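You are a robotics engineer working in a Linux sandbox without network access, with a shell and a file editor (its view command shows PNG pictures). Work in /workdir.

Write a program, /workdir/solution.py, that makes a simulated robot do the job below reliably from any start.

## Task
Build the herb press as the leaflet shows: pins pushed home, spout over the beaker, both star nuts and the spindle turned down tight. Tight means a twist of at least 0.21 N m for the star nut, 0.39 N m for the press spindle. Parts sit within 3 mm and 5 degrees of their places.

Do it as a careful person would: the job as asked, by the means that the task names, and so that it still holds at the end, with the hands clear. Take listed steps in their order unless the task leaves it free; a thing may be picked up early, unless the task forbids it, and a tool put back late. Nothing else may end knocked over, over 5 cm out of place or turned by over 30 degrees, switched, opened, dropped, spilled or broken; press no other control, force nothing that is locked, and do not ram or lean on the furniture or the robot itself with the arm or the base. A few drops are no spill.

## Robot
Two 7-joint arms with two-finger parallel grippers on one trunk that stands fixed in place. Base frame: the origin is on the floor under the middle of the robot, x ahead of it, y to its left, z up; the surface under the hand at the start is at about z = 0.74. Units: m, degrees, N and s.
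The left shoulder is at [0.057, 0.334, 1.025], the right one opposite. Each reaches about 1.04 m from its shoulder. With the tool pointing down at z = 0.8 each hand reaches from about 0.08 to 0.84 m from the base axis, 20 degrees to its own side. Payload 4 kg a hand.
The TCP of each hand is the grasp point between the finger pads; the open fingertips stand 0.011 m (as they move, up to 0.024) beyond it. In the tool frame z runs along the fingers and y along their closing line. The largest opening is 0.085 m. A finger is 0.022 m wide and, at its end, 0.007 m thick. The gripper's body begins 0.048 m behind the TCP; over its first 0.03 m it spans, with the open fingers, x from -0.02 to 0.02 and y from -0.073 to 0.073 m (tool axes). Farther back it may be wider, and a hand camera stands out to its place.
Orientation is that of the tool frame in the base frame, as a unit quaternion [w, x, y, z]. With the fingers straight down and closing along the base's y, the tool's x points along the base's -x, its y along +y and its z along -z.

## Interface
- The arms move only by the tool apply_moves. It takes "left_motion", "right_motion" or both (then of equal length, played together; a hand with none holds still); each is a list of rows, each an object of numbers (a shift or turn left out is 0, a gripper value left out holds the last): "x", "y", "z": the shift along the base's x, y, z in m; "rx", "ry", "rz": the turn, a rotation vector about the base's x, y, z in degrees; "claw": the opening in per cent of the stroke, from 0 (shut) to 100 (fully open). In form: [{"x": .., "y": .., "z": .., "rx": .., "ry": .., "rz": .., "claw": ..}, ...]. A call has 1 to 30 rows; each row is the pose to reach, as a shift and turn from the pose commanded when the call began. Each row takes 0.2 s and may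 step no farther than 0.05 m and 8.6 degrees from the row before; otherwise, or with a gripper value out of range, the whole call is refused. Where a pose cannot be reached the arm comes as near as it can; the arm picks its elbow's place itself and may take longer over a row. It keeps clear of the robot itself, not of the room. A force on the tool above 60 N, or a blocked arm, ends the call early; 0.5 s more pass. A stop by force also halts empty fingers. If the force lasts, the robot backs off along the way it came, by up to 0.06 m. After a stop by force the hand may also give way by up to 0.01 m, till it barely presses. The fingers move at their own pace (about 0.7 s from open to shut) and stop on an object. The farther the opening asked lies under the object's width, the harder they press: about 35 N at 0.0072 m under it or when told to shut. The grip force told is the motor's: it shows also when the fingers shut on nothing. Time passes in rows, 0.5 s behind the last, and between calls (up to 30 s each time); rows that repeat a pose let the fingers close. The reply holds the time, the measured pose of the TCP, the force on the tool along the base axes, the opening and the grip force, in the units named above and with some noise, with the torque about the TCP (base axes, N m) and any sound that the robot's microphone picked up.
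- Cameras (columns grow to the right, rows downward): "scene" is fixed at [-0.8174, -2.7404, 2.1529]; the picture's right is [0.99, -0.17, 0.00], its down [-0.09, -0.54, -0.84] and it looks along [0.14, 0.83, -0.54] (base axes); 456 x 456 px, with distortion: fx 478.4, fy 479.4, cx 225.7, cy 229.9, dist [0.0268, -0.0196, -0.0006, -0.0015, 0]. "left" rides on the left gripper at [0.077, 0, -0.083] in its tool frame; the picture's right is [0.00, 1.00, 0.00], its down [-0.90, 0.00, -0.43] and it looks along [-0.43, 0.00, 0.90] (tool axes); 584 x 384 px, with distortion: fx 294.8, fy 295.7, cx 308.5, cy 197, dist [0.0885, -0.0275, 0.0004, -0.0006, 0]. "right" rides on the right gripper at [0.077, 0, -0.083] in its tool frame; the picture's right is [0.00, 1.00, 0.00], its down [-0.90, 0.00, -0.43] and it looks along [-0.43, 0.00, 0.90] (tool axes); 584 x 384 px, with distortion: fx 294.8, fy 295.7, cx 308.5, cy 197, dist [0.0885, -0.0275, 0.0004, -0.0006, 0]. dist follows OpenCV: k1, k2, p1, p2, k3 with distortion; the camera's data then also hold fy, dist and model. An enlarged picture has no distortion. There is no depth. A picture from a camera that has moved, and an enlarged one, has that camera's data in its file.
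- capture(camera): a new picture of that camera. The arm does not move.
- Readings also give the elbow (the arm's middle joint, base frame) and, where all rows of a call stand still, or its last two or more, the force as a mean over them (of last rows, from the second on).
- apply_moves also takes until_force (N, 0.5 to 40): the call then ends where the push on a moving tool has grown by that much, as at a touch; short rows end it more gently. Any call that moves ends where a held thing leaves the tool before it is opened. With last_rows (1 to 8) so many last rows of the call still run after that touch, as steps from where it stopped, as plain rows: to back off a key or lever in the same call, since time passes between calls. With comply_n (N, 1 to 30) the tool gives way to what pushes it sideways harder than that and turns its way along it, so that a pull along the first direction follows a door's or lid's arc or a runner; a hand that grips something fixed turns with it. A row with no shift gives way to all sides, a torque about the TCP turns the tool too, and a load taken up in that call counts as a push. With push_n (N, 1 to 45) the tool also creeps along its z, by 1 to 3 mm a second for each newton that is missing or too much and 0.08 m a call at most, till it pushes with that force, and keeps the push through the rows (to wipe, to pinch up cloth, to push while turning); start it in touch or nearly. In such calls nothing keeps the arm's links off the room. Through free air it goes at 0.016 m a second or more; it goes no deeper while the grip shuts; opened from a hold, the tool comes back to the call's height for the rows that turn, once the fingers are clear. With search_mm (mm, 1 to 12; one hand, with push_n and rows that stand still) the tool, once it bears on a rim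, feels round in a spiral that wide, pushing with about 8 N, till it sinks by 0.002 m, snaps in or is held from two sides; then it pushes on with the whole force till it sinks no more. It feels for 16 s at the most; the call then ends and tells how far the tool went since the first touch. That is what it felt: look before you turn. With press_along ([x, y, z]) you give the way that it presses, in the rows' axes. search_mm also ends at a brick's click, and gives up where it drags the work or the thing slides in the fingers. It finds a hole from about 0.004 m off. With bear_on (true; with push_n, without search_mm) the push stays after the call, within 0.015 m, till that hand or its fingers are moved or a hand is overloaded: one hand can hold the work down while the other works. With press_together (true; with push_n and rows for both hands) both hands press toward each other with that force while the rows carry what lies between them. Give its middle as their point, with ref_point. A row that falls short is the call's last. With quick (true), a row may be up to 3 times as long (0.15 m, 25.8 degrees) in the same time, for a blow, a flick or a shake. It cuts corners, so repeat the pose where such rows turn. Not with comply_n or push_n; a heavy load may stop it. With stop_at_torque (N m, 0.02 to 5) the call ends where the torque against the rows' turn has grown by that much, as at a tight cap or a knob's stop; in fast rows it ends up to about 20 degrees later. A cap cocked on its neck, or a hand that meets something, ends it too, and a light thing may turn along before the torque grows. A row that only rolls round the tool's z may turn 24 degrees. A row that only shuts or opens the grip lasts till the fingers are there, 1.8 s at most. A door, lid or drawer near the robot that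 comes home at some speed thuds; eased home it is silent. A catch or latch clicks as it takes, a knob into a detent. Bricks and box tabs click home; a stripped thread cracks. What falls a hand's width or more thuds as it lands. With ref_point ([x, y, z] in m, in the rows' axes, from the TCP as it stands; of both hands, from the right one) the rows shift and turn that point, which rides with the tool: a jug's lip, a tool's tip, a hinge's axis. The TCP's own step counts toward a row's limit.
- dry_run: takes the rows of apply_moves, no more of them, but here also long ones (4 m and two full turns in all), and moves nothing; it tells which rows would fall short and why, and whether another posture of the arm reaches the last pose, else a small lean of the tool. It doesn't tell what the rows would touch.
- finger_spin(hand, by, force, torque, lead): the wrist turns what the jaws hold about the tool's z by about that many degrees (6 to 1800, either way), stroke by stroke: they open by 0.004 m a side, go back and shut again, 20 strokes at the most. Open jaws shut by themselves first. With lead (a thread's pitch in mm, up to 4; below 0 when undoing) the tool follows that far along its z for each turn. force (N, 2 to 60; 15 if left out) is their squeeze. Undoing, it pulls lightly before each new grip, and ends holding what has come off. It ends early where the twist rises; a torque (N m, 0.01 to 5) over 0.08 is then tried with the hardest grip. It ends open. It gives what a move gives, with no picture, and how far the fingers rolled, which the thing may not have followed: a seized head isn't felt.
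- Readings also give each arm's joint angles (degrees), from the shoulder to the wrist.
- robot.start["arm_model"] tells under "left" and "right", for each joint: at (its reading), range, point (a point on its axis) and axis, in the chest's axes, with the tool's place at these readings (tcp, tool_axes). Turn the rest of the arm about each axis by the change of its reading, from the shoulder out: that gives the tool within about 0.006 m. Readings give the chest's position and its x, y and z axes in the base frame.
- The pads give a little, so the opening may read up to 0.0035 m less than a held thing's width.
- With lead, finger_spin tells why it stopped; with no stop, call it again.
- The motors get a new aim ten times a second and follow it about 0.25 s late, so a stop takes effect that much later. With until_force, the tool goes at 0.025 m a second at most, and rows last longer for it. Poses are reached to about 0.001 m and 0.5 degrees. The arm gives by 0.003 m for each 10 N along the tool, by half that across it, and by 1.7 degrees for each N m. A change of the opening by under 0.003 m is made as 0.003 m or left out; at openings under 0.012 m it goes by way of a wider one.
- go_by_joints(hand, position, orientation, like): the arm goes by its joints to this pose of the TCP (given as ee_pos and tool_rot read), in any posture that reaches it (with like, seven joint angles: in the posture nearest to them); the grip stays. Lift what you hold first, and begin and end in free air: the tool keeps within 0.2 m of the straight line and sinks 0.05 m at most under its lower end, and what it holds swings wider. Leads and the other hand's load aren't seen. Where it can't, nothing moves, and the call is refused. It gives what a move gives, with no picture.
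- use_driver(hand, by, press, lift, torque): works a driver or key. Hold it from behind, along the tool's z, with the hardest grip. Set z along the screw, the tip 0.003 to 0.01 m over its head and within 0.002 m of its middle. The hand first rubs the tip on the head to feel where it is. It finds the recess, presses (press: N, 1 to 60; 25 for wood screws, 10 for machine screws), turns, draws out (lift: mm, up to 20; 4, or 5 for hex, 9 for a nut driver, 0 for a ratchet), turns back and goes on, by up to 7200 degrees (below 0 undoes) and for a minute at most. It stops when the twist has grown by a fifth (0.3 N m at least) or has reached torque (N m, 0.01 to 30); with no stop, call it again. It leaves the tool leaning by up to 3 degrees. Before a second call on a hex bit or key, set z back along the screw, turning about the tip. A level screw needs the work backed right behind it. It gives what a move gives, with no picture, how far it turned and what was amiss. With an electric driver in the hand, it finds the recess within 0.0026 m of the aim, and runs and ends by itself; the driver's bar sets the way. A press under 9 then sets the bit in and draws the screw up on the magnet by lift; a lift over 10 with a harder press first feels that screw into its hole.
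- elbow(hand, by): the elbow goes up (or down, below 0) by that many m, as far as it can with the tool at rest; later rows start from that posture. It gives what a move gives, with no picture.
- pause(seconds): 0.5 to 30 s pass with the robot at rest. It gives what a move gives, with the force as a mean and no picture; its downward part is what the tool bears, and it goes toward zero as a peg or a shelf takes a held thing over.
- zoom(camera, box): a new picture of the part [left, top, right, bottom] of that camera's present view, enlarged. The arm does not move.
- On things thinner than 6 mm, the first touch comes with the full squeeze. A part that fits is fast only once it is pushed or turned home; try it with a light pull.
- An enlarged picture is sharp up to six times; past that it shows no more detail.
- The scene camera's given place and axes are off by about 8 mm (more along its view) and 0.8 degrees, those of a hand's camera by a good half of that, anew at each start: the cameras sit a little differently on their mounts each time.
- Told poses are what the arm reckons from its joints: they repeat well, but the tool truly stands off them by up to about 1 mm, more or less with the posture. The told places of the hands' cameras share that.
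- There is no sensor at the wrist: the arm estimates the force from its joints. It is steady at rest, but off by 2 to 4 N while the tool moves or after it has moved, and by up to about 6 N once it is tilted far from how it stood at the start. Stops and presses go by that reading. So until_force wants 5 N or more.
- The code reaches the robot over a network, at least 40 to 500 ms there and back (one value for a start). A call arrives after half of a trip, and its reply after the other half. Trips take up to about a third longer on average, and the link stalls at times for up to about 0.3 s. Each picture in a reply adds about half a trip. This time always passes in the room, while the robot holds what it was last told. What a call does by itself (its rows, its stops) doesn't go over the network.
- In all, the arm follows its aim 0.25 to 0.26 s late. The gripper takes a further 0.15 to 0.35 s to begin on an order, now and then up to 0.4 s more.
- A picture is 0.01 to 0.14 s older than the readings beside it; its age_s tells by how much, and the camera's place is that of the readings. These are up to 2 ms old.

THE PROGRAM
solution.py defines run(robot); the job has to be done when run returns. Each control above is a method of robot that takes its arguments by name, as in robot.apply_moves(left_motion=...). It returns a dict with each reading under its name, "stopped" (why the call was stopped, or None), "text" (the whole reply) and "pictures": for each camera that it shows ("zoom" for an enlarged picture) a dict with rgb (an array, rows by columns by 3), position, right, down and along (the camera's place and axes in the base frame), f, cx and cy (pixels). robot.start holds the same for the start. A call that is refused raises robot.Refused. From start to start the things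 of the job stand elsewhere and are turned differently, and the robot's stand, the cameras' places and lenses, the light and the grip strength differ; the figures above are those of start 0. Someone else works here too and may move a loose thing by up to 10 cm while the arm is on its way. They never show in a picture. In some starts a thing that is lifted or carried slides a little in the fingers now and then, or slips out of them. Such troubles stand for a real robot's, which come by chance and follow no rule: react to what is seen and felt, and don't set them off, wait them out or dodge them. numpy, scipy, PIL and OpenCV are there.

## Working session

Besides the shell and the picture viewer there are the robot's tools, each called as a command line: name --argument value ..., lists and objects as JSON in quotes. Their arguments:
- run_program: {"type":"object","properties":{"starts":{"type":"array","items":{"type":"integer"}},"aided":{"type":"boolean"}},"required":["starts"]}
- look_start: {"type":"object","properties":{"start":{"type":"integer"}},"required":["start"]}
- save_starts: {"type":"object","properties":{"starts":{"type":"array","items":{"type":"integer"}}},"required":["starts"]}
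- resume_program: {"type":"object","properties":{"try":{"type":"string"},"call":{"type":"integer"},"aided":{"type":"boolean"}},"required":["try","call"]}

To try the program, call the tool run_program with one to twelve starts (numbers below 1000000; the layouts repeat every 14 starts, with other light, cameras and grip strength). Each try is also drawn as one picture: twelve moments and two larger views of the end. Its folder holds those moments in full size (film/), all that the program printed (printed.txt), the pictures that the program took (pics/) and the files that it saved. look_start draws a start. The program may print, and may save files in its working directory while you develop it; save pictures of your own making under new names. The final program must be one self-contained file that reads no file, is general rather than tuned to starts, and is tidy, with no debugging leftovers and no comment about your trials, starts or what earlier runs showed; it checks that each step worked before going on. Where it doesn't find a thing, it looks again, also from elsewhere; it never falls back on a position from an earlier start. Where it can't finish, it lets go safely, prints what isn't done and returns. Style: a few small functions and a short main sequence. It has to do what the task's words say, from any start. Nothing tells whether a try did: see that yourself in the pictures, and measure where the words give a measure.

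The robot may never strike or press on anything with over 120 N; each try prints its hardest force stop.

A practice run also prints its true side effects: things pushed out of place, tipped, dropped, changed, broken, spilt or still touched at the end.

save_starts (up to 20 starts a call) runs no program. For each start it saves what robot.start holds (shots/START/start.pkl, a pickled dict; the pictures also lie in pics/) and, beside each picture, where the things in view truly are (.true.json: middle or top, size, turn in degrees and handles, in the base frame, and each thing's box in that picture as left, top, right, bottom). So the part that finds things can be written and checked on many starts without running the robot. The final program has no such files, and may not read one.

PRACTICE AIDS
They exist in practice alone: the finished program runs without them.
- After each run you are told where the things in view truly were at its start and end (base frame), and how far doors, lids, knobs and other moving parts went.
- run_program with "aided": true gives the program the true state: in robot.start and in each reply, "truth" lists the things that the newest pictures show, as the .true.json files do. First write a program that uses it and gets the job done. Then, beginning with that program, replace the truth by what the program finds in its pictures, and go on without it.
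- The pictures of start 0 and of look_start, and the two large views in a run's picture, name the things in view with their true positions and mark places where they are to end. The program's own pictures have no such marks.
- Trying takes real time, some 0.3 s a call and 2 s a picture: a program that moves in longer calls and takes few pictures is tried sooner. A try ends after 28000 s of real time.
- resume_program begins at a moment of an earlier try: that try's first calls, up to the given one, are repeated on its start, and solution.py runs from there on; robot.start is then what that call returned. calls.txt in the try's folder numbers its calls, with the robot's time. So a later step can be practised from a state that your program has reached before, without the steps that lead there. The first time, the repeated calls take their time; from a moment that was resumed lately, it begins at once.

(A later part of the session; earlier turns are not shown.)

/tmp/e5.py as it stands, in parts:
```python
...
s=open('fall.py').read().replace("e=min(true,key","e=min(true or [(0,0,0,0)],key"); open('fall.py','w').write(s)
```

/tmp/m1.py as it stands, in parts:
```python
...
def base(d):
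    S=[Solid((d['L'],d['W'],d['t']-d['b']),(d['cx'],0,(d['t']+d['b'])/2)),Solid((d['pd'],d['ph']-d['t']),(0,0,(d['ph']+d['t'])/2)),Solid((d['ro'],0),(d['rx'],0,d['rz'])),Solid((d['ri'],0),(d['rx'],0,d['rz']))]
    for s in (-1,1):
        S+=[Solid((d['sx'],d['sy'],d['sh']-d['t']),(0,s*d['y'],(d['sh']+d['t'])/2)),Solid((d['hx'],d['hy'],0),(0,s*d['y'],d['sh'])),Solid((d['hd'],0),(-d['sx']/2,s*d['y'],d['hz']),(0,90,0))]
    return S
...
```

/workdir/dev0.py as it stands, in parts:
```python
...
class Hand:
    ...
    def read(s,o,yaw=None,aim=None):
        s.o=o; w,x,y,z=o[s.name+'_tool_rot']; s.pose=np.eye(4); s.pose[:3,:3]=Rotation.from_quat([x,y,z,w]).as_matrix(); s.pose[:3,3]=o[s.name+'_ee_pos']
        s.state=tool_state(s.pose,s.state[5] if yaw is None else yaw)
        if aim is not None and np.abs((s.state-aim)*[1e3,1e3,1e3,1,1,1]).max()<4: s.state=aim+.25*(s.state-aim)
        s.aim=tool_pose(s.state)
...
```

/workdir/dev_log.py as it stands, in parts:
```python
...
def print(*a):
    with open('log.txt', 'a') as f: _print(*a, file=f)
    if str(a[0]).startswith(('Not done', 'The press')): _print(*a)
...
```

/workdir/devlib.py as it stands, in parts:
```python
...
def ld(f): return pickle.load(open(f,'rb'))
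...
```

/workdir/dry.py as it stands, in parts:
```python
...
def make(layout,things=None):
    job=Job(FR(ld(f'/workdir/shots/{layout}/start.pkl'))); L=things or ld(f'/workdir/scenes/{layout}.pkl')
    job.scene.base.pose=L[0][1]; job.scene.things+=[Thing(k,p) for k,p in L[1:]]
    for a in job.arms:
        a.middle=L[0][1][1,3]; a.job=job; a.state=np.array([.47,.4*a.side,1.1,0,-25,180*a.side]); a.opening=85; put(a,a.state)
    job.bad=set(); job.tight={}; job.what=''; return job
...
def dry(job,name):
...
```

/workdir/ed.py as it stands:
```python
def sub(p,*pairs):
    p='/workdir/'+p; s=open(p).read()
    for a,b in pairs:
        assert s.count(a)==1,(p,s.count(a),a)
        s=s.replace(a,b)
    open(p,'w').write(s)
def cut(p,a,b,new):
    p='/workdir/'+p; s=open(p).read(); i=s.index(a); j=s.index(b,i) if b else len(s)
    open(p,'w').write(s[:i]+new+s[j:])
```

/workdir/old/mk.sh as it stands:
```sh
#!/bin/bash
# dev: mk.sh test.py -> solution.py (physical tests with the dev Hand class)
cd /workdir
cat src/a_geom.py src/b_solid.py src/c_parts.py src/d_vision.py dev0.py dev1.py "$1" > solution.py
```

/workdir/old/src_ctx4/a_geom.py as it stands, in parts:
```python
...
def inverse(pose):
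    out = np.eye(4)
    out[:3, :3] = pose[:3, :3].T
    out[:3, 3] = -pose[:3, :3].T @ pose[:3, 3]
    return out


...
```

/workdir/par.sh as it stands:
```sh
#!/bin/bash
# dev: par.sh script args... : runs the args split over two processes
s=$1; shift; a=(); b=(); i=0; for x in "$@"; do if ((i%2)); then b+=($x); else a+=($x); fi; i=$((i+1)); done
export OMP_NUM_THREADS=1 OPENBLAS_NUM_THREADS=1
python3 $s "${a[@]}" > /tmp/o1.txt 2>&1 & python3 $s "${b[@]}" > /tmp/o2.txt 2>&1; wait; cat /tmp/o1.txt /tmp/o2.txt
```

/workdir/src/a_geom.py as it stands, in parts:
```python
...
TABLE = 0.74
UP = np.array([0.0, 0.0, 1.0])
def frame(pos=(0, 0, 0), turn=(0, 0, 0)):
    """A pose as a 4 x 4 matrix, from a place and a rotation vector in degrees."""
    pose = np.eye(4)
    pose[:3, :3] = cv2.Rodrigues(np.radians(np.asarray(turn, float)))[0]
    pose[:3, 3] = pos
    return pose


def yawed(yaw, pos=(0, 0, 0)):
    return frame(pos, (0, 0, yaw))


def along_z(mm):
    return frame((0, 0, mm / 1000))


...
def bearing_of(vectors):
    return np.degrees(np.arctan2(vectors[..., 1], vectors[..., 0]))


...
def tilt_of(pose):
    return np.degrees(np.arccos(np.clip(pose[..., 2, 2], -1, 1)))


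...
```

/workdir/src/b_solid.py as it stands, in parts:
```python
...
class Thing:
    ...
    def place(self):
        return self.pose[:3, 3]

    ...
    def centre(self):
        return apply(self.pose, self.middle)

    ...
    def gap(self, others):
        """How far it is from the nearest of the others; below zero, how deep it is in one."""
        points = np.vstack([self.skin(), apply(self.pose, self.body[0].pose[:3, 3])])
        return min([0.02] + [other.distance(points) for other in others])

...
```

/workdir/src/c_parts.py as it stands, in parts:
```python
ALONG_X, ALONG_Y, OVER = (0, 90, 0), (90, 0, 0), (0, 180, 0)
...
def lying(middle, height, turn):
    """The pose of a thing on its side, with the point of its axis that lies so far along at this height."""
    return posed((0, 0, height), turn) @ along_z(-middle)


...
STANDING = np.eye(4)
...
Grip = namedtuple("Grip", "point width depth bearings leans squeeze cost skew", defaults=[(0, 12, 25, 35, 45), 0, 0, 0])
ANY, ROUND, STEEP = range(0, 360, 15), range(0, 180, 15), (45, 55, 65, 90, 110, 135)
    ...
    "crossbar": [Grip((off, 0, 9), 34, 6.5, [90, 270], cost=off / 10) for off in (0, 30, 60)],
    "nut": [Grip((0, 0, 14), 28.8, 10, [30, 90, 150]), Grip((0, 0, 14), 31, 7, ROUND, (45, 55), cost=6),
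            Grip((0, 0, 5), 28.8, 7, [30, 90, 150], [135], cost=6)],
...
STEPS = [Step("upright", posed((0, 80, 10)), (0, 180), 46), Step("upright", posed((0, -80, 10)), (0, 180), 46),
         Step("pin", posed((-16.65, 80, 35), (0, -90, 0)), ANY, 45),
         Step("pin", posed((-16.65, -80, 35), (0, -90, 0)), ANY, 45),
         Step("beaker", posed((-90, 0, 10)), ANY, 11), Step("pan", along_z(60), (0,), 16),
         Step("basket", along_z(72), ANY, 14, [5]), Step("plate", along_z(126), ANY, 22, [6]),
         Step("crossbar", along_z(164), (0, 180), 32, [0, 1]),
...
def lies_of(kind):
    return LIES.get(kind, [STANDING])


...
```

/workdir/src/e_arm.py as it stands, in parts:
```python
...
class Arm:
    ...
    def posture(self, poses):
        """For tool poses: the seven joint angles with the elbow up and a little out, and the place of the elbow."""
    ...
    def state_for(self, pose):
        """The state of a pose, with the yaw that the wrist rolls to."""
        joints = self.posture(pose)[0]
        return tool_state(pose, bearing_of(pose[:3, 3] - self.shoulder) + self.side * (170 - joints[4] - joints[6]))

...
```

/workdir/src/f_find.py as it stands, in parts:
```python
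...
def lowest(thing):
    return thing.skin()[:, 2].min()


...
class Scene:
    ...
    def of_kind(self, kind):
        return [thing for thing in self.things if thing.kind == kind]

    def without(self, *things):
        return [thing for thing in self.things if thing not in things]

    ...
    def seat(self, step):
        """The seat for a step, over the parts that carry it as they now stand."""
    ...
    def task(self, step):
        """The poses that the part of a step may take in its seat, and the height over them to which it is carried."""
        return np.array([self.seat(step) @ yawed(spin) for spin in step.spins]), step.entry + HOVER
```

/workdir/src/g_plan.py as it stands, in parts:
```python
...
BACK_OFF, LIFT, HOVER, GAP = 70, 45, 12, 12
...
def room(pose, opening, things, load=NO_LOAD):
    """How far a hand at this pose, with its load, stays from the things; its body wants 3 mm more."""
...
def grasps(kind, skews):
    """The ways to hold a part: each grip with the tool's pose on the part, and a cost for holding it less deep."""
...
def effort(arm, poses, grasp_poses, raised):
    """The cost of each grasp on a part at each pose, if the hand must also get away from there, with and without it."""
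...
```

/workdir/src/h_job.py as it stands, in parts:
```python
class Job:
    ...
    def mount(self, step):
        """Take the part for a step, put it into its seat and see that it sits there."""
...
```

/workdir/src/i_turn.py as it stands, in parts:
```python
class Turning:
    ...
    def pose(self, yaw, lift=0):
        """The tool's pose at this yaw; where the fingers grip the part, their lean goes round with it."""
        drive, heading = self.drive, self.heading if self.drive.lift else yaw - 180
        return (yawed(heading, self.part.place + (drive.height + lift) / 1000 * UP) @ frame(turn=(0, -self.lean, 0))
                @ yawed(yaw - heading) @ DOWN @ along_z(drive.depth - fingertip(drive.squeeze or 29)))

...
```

View /workdir/v/a.png

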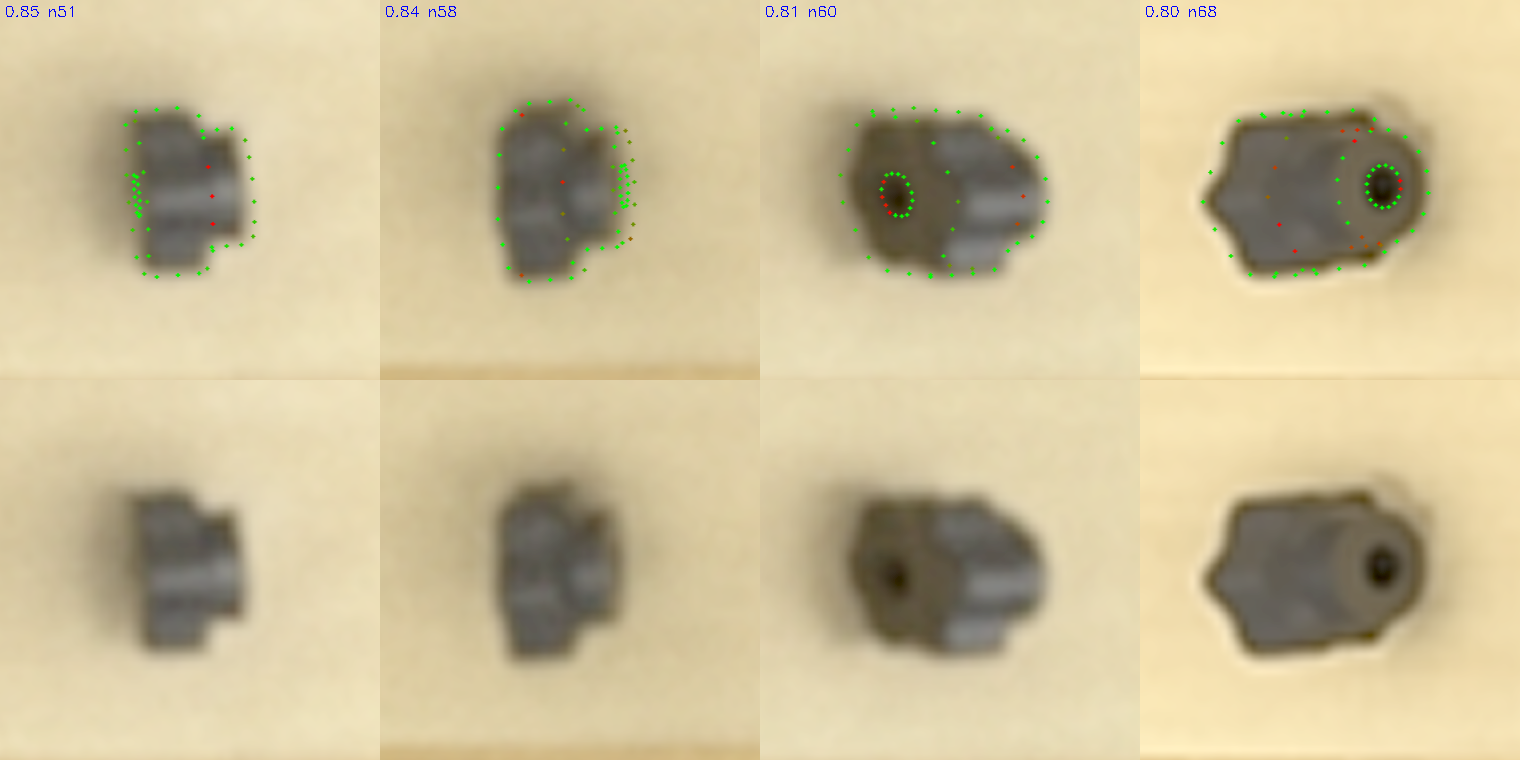

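```bash
cd /workdir && cat > /tmp/d2.py <<'EOF'
exec(open('/workdir/dry.py').read().split("if __name__")[0])
D=ld('/tmp/s148.pkl'); job=make(8,D['things']); S=job.scene
for i in D['built']: t=S.things[i]; S.built.append(t); S.seats[t]=inverse(S.base.pose)@t.pose
nut=[t for t in S.of_kind('nut') if t not in S.seats][0]; arm=job.arms[0]
grips,poses,costs=grasps('nut',(0,)); e=effort(arm,nut.pose[None],poses,(along_z(LIFT)@nut.pose)[None])[0]
targets,entry=S.task(STEPS[10]); e2=effort(arm,targets,poses,targets@along_z(entry)).min(0); e3=effort(job.arms[1],targets,poses,targets@along_z(entry)).min(0)
for g in np.flatnonzero(180-tilt_of(nut.pose@poses)<67):
    at=nut.pose@poses[g]
    if costs[g]!=grips[g].cost: continue
    print(grips[g].width,arm.state_for(at)[3:].round(),arm.posture(at)[0][3:].round(),'eff %.1f seat %.1f/%.1f'%(e[g],e2[g],e3[g]),'room %.1f'%(1000*room(at,grips[g].width+GAP,S.things)),'shut %.1f'%(1000*room(at,grips[g].width,S.without(nut))))
EOF
python3 /tmp/d2.py
```

```text
28.8 [-49.  20. 108.] [112. -18.  41.  96.] eff 7.1 seat 5.1/5.1 room -1000.0 shut -1000.0
28.8 [-59.  15. 111.] [114. -27.  41. 110.] eff 15.3 seat 3.1/3.1 room -1000.0 shut -1000.0
28.8 [-49.  20. 288.] [112. -18.  41. -84.] eff 7.1 seat 5.1/5.1 room -1000.0 shut -1000.0
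28.8 [-59.  15. 291.] [114. -27.  41. -70.] eff 15.3 seat 3.1/3.1 room -1000.0 shut -1000.0
28.8 [-55. -24. 259.] [ 145. -139.   28.  106.] eff inf seat 3.1/3.1 room -1000.0 shut -1000.0
28.8 [-45. -27. 263.] [ 153. -165.   44.  120.] eff inf seat 5.1/5.1 room -1000.0 shut -1000.0
28.8 [-55. -24. 439.] [ 145. -139.   28.  -74.] eff inf seat 3.1/3.1 room -1000.0 shut -1000.0
28.8 [-45. -27. 443.] [ 153. -165.   44.  -60.] eff inf seat 5.1/5.1 room -1000.0 shut -1000.0
31 [-35.  -2.  95.] [135.  77.  10.  12.] eff inf seat 7.6/7.6 room 4.7 shut 17.0
31 [-45.  -3.  95.] [134.  -1.   4. 100.] eff inf seat 5.1/5.1 room 4.7 shut 17.0
31 [-35.  -2. 275.] [ 135.   77.   10. -168.] eff inf seat 7.6/7.6 room 4.7 shut 17.0
31 [-45.  -3. 275.] [134.  -1.   4. -80.] eff inf seat 5.1/5.1 room 4.7 shut 17.0
31 [-37.  11. 100.] [122.   5.  25.  76.] eff 5.2 seat 7.6/7.6 room -1000.0 shut -1000.0
31 [-46.   8. 101.] [123. -14.  24. 102.] eff 9.1 seat 5.1/5.1 room -1000.0 shut -1000.0
31 [-37.  11. 280.] [ 122.    5.   25. -104.] eff 5.2 seat 7.6/7.6 room -1000.0 shut -1000.0
31 [-46.   8. 281.] [123. -14.  24. -78.] eff 9.1 seat 5.1/5.1 room -1000.0 shut -1000.0
31 [-39.  23. 105.] [109.  -9.  44.  83.] eff 5.1 seat 7.6/7.6 room -1000.0 shut -1000.0
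31 [-49.  20. 108.] [112. -18.  42.  96.] eff 7.1 seat 5.1/5.1 room -1000.0 shut -1000.0
31 [-39.  23. 285.] [109.  -9.  44. -97.] eff 5.1 seat 7.6/7.6 room -1000.0 shut -1000.0
31 [-49.  20. 288.] [112. -18.  42. -84.] eff 7.1 seat 5.1/5.1 room -1000.0 shut -1000.0
31 [-42.  36. 110.] [ 97. -16.  62.  82.] eff 7.6 seat 7.6/7.6 room -1000.0 shut -1000.0
31 [-52.  31. 115.] [101. -22.  58.  90.] eff 9.1 seat 5.1/5.1 room -1000.0 shut -1000.0
31 [-42.  36. 290.] [ 97. -16.  62. -98.] eff 7.6 seat 7.6/7.6 room -1000.0 shut -1000.0
31 [-52.  31. 295.] [101. -22.  58. -90.] eff 9.1 seat 5.1/5.1 room -1000.0 shut -1000.0
31 [-46.  48. 116.] [ 85. -17.  78.  75.] eff 11.0 seat 7.6/7.6 room -1000.0 shut -1000.0
31 [-46.  48. 296.] [  85.  -17.   78. -105.] eff 11.0 seat 7.6/7.6 room -1000.0 shut -1000.0
31 [-37. -54. 255.] [ 163. -129.  117.  167.] eff inf seat 7.6/7.6 room -1000.0 shut -1000.0
31 [-37. -54. 435.] [ 163. -129.  117.  -13.] eff inf seat 7.6/7.6 room -1000.0 shut -1000.0
31 [-46. -38. 256.] [ 158. -153.   66.  141.] eff inf seat 5.1/5.1 room -1000.0 shut -1000.0
31 [-35. -41. 260.] [ 167. -162.  106.  138.] eff inf seat 7.6/7.6 room -1000.0 shut -1000.0
31 [-46. -38. 436.] [ 158. -153.   66.  -39.] eff inf seat 5.1/5.1 room -1000.0 shut -1000.0
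31 [-35. -41. 440.] [ 167. -162.  106.  -42.] eff inf seat 7.6/7.6 room -1000.0 shut -1000.0
31 [-45. -27. 263.] [ 153. -165.   44.  120.] eff inf seat 5.1/5.1 room -1000.0 shut -1000.0
31 [-34. -29. -95.] [159. 178.  63. 117.] eff inf seat 7.6/7.6 room -1000.0 shut -1000.0
31 [-45. -27. 443.] [ 153. -165.   44.  -60.] eff inf seat 5.1/5.1 room -1000.0 shut -1000.0
31 [-34. -29.  85.] [159. 178.  63. -63.] eff inf seat 7.6/7.6 room -1000.0 shut -1000.0
31 [-44. -15. 269.] [ 145. -171.   19.  105.] eff inf seat 5.1/5.1 room -1000.0 shut -1000.0
31 [-34. -16. -90.] [147. 161.  27. 118.] eff inf seat 7.6/7.6 room -1000.0 shut -1000.0
31 [-44. -15. 449.] [ 145. -171.   19.  -75.] eff inf seat 5.1/5.1 room -1000.0 shut -1000.0
31 [-34. -16.  90.] [147. 161.  27. -62.] eff inf seat 7.6/7.6 room -1000.0 shut -1000.0
28.8 [44. 28. 82.] [ 70.  30. 100.  36.] eff inf seat inf/inf room -1000.0 shut -1000.0
28.8 [ 44.  28. 262.] [  70.   30.  100. -144.] eff inf seat inf/inf room -1000.0 shut -1000.0
28.8 [ 48. -19. -73.] [100.  58.  85. 143.] eff 8.0 seat inf/inf room -1000.0 shut -1000.0
28.8 [ 48. -19. 107.] [100.  58.  85. -37.] eff 6.7 seat inf/inf room -1000.0 shut -1000.0
```

```bash
cd /workdir && python3 - <<'EOF'
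from ed import *
sub('src/c_parts.py',("Grip((0, 0, 14), 31, 7, ROUND, (45, 55), cost=6)","Grip((0, 0, 14), 31, 7, ROUND, STEEP[:-1], cost=6)"))
EOF
cat > lies.py <<'EOF'
"""dev: dry mount of a part that lies anywhere in any way. lies.py kind:seed:count"""
exec(open('/workdir/dry.py').read().split("if __name__")[0])
import io,contextlib
LAST={s.kind:i for i,s in enumerate(STEPS)}
EXTRA={'nut':[STANDING,lying(14,14.4,ALONG_X),lying(20,0,OVER),lying(0,10,(0,65,0))],
       'plate':[STANDING,lying(0,19.5,(0,55,0))],'crossbar':[yawed(90),lying(8,17,ALONG_X)]}
def case(kind,seed):
    rng=np.random.default_rng(seed); layout=int(rng.integers(14)); job=make(layout); S=job.scene; k=LAST[kind]
    for st in STEPS[:k]:
        t=[t for t in S.of_kind(st.kind) if t not in S.seats][0]; t.pose=S.seat(st)@along_z(-st.thread); S.built.append(t); S.seats[t]=inverse(S.base.pose)@t.pose
    part=[t for t in S.of_kind(kind) if t not in S.seats][0]; L=EXTRA.get(kind,lies_of(kind)); i=int(rng.integers(len(L))); home=part.centre
    front=min(t.centre[0] for t in S.things)-0.05
    while True:
        xy=home[:2]+(S.base.place[:2]-home[:2])*rng.uniform(0,.7)+rng.normal(0,.06,2)
        part.pose=yawed(rng.uniform(0,360),(*xy,TABLE))@L[i]; part.pose=frame((TABLE-lowest(part))*UP*(kind!='nut'))@part.pose
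        if part.gap(S.without(part))>.004 and part.centre[0]>front: break
    job.what='x'; return job,part,STEPS[k],'%s:%d L%d lie%d %s az%d gap%d'%(kind,seed,layout,i,(part.centre[:2]*1000).round().astype(int),bearing_of(part.pose[:3,2]),part.gap(S.without(part))*1000)
if __name__=='__main__':
  for a in sys.argv[1:]:
    kind,first,count=a.split(':')
    for seed in range(int(first),int(first)+int(count)):
        job,part,step,name=case(kind,seed); t0=time.time(); moves=[]; _r=job.relocate; job.relocate=lambda p:(moves.append(round(p.cost)),_r(p))
        try:
            with contextlib.redirect_stdout(io.StringIO()):
                try: job.mount(step)
                except Failed:
                    if not moves: raise
                    job.mount(step)
            res='ok'
        except Failed as e: res='FAILED '+str(e)
        print(name,res,moves,sorted(job.bad),'%.0fs'%(time.time()-t0),flush=True)
EOF
cat >> /tmp/d2.py <<'EOF'
EOF
cat > /tmp/d3.py <<'EOF'
exec(open('/workdir/dry.py').read().split("if __name__")[0]); V=1
D=ld('/tmp/s148.pkl'); job=make(8,D['things']); S=job.scene
for i in D['built']: t=S.things[i]; S.built.append(t); S.seats[t]=inverse(S.base.pose)@t.pose
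job.mount(STEPS[10]); print('ok',job.bad,job.tight)
EOF
time python3 /tmp/d3.py; timeout 480 ./par.sh lies.py nut:0:24 nut:24:24
```

```text
                  nut      left  w31 cost 31.2 [373. 145.] [-25.  -2.  95.] [134.  77.  20.   1.] -> [ 597. -131.] [  0. -65.   0.] [ 91. 105.  73.  51.]
ok set() {}
nut:0 L11 lie2 [377  10] az-138 gap20 ok [23] [] 32s
nut:1 L6 lie2 [790 347] az118 gap20 ok [26] [] 30s
nut:2 L11 lie1 [ 420 -161] az-143 gap20 ok [12] [] 28s
nut:3 L11 lie0 [429 -32] az0 gap20 ok [] [] 2s
nut:4 L10 lie3 [663 195] az-141 gap7 ok [] [] 1s
nut:5 L9 lie3 [385 -17] az17 gap20 ok [] [] 1s
nut:6 L6 lie2 [797 325] az18 gap20 ok [24] [] 28s
nut:7 L13 lie2 [613 226] az-73 gap20 ok [23] [] 26s
nut:8 L10 lie1 [493 233] az38 gap20 ok [] [] 1s
nut:9 L5 lie3 [565  78] az9 gap5 ok [19] [] 34s
nut:10 L10 lie3 [472 230] az-175 gap20 ok [] [] 1s
nut:11 L1 lie0 [428 165] az0 gap20 ok [] [] 2s
nut:12 L8 lie1 [407 -89] az-37 gap20 ok [] [] 1s
nut:13 L12 lie3 [761 189] az-32 gap20 ok [] [] 1s
nut:14 L2 lie3 [381  80] az-129 gap20 ok [] [] 1s
nut:15 L13 lie2 [515  99] az-154 gap20 ok [23] [] 26s
nut:16 L7 lie2 [615 197] az66 gap20 ok [25] [] 26s
nut:17 L10 lie3 [491 156] az77 gap20 ok [] [] 1s
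nut:18 L12 lie1 [724 478] az-141 gap20 ok [30] [] 29s
nut:19 L8 lie1 [435 -55] az-80 gap19 ok [13] [] 27s
nut:20 L12 lie1 [777 352] az147 gap20 ok [] [] 1s
nut:21 L4 lie3 [336 199] az-132 gap20 ok [] [] 1s
nut:22 L10 lie1 [453 177] az165 gap20 ok [] [] 1s
nut:23 L0 lie2 [690  51] az-124 gap16 ok [42] [] 35s
nut:24 L5 lie1 [397 161] az-156 gap20 ok [] [] 1s
nut:25 L7 lie0 [578 185] az0 gap13 ok [] [] 1s
nut:26 L12 lie1 [779 500] az-67 gap20 ok [12] [] 31s
nut:27 L0 lie2 [664 241] az105 gap19 ok [27] [] 37s
nut:28 L9 lie3 [393 -44] az-168 gap17 ok [] [] 1s
nut:29 L13 lie0 [542 199] az0 gap20 ok [] [] 1s
nut:30 L1 lie0 [412 120] az0 gap20 ok [] [] 2s
nut:31 L7 lie3 [639 232] az-7 gap20 ok [] [] 1s
nut:32 L12 lie0 [678 342] az0 gap5 ok [] [] 1s
nut:33 L12 lie1 [693 399] az72 gap15 FAILED no hand can take the nut as it lies [] [] 32s
nut:34 L0 lie0 [679 194] az0 gap5 ok [18] [] 34s
nut:35 L1 lie1 [447 110] az-150 gap12 ok [] [] 1s
nut:36 L5 lie0 [446 158] az0 gap20 ok [] [] 1s
nut:37 L2 lie2 [449 256] az114 gap20 ok [23] [] 25s
nut:38 L3 lie1 [610 222] az-24 gap20 ok [12] [] 22s
nut:39 L13 lie2 [623 274] az-21 gap20 ok [23] [] 24s
nut:40 L7 lie2 [568 184] az-111 gap12 ok [23] [] 26s
nut:41 L9 lie3 [393 100] az121 gap14 ok [] [] 2s
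nut:42 L1 lie3 [418 174] az157 gap20 ok [] [] 1s
nut:43 L7 lie2 [593 207] az151 gap20 ok [31] [] 27s
nut:44 L9 lie0 [349   4] az0 gap20 ok [] [] 2s
nut:45 L12 lie2 [692 366] az-176 gap17 FAILED no hand can take the nut as it lies [] [] 30s
nut:46 L7 lie3 [577 252] az-23 gap20 ok [] [] 1s
nut:47 L1 lie2 [398   6] az-11 gap20 ok [23] [] 35s
real	0m0.850s
user	0m0.989s
sys	0m0.056s
```

```bash
cd /workdir && python3 - <<'EOF'
from ed import *
sub('src/c_parts.py',("ROUND, STEEP[:-1], cost=6)","ROUND, (45, 55, 75, 90, 110), cost=6)"))
EOF
(python3 /tmp/d3.py; python3 lies.py nut:33:1) > /tmp/a.txt 2>&1 &
cd /workdir && cat > /tmp/d4.py <<'EOF'
exec(open('/workdir/lies.py').read().split("if __name__=='__main__':\n  for")[0])
job,part,step,name=case(sys.argv[1],int(sys.argv[2])); S=job.scene; print(name)
grips,poses,costs=grasps(part.kind,(0,))
for arm in job.arms:
    e=effort(arm,part.pose[None],poses,(along_z(LIFT)@part.pose)[None])[0]; n=0
    for g in np.argsort(e+costs)[:np.isfinite(e).sum()]:
        at=part.pose@poses[g]; r=[1000*room(at@along_z(-b),grips[g].width+GAP,S.things) for b in (0,20,45,70)]
        if min(r)>-2 and n<8: n+=1; print(arm.name,grips[g].width,arm.state_for(at)[3:].round(),'eff %.1f'%e[g],np.round(r,1))
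EOF
python3 /tmp/d4.py nut 33; wait; cat /tmp/a.txt
```

```text
nut:33 L12 lie1 [693 399] az72 gap15
                  nut      left  w31 cost 11.6 [373. 145.] [-1. 16. 95.] [110.  31.  49.  32.] -> [463. 139.] [  8.  13. 240.] [  89.   27.   62. -110.]
                  nut      left  w28 cost 16.9 [463. 139.] [ 39. -23.  60.] [97. 66. 79. 16.] -> [ 597. -131.] [-45.  -0.  90.] [ 71. -22.  45.  78.]
ok set() {}
nut:33 L12 lie1 [693 399] az72 gap15 FAILED no hand can take the nut as it lies [] [] 30s
```

```bash
cd /workdir && cat mk.sh par.sh lies.py && wc -l src/*
```

```text
#!/bin/bash
# dev: mk.sh [extra files] -> solution.py = src + extras
cd /workdir
cat src/*.py "$@" > solution.py
python3 -m py_compile solution.py && wc -l solution.py
#!/bin/bash
# dev: par.sh script args... : runs the args split over two processes
s=$1; shift; a=(); b=(); i=0; for x in "$@"; do if ((i%2)); then b+=($x); else a+=($x); fi; i=$((i+1)); done
export OMP_NUM_THREADS=1 OPENBLAS_NUM_THREADS=1
python3 $s "${a[@]}" > /tmp/o1.txt 2>&1 & python3 $s "${b[@]}" > /tmp/o2.txt 2>&1; wait; cat /tmp/o1.txt /tmp/o2.txt
"""dev: dry mount of a part that lies anywhere in any way. lies.py kind:seed:count"""
exec(open('/workdir/dry.py').read().split("if __name__")[0])
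import io,contextlib
LAST={s.kind:i for i,s in enumerate(STEPS)}
EXTRA={'nut':[STANDING,lying(14,14.4,ALONG_X),lying(20,0,OVER),lying(0,10,(0,65,0))],
       'plate':[STANDING,lying(0,19.5,(0,55,0))],'crossbar':[yawed(90),lying(8,17,ALONG_X)]}
def case(kind,seed):
    rng=np.random.default_rng(seed); layout=int(rng.integers(14)); job=make(layout); S=job.scene; k=LAST[kind]
    for st in STEPS[:k]:
        t=[t for t in S.of_kind(st.kind) if t not in S.seats][0]; t.pose=S.seat(st)@along_z(-st.thread); S.built.append(t); S.seats[t]=inverse(S.base.pose)@t.pose
    part=[t for t in S.of_kind(kind) if t not in S.seats][0]; L=EXTRA.get(kind,lies_of(kind)); i=int(rng.integers(len(L))); home=part.centre
    front=min(t.centre[0] for t in S.things)-0.05
    while True:
        xy=home[:2]+(S.base.place[:2]-home[:2])*rng.uniform(0,.7)+rng.normal(0,.06,2)
        part.pose=yawed(rng.uniform(0,360),(*xy,TABLE))@L[i]; part.pose=frame((TABLE-lowest(part))*UP*(kind!='nut'))@part.pose
        if part.gap(S.without(part))>.004 and part.centre[0]>front: break
    job.what='x'; return job,part,STEPS[k],'%s:%d L%d lie%d %s az%d gap%d'%(kind,seed,layout,i,(part.centre[:2]*1000).round().astype(int),bearing_of(part.pose[:3,2]),part.gap(S.without(part))*1000)
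if __name__=='__main__':
  for a in sys.argv[1:]:
    kind,first,count=a.split(':')
    for seed in range(int(first),int(first)+int(count)):
        job,part,step,name=case(kind,seed); t0=time.time(); moves=[]; _r=job.relocate; job.relocate=lambda p:(moves.append(round(p.cost)),_r(p))
        try:
            with contextlib.redirect_stdout(io.StringIO()):
                try: job.mount(step)
                except Failed:
                    if not moves: raise
                    job.mount(step)
            res='ok'
        except Failed as e: res='FAILED '+str(e)
        print(name,res,moves,sorted(job.bad),'%.0fs'%(time.time()-t0),flush=True)
   83 src/a_geom.py
  138 src/b_solid.py
  125 src/c_parts.py
  154 src/d_vision.py
  154 src/e_arm.py
  241 src/f_find.py
  152 src/g_plan.py
  262 src/h_job.py
  122 src/i_turn.py
 1431 total
```

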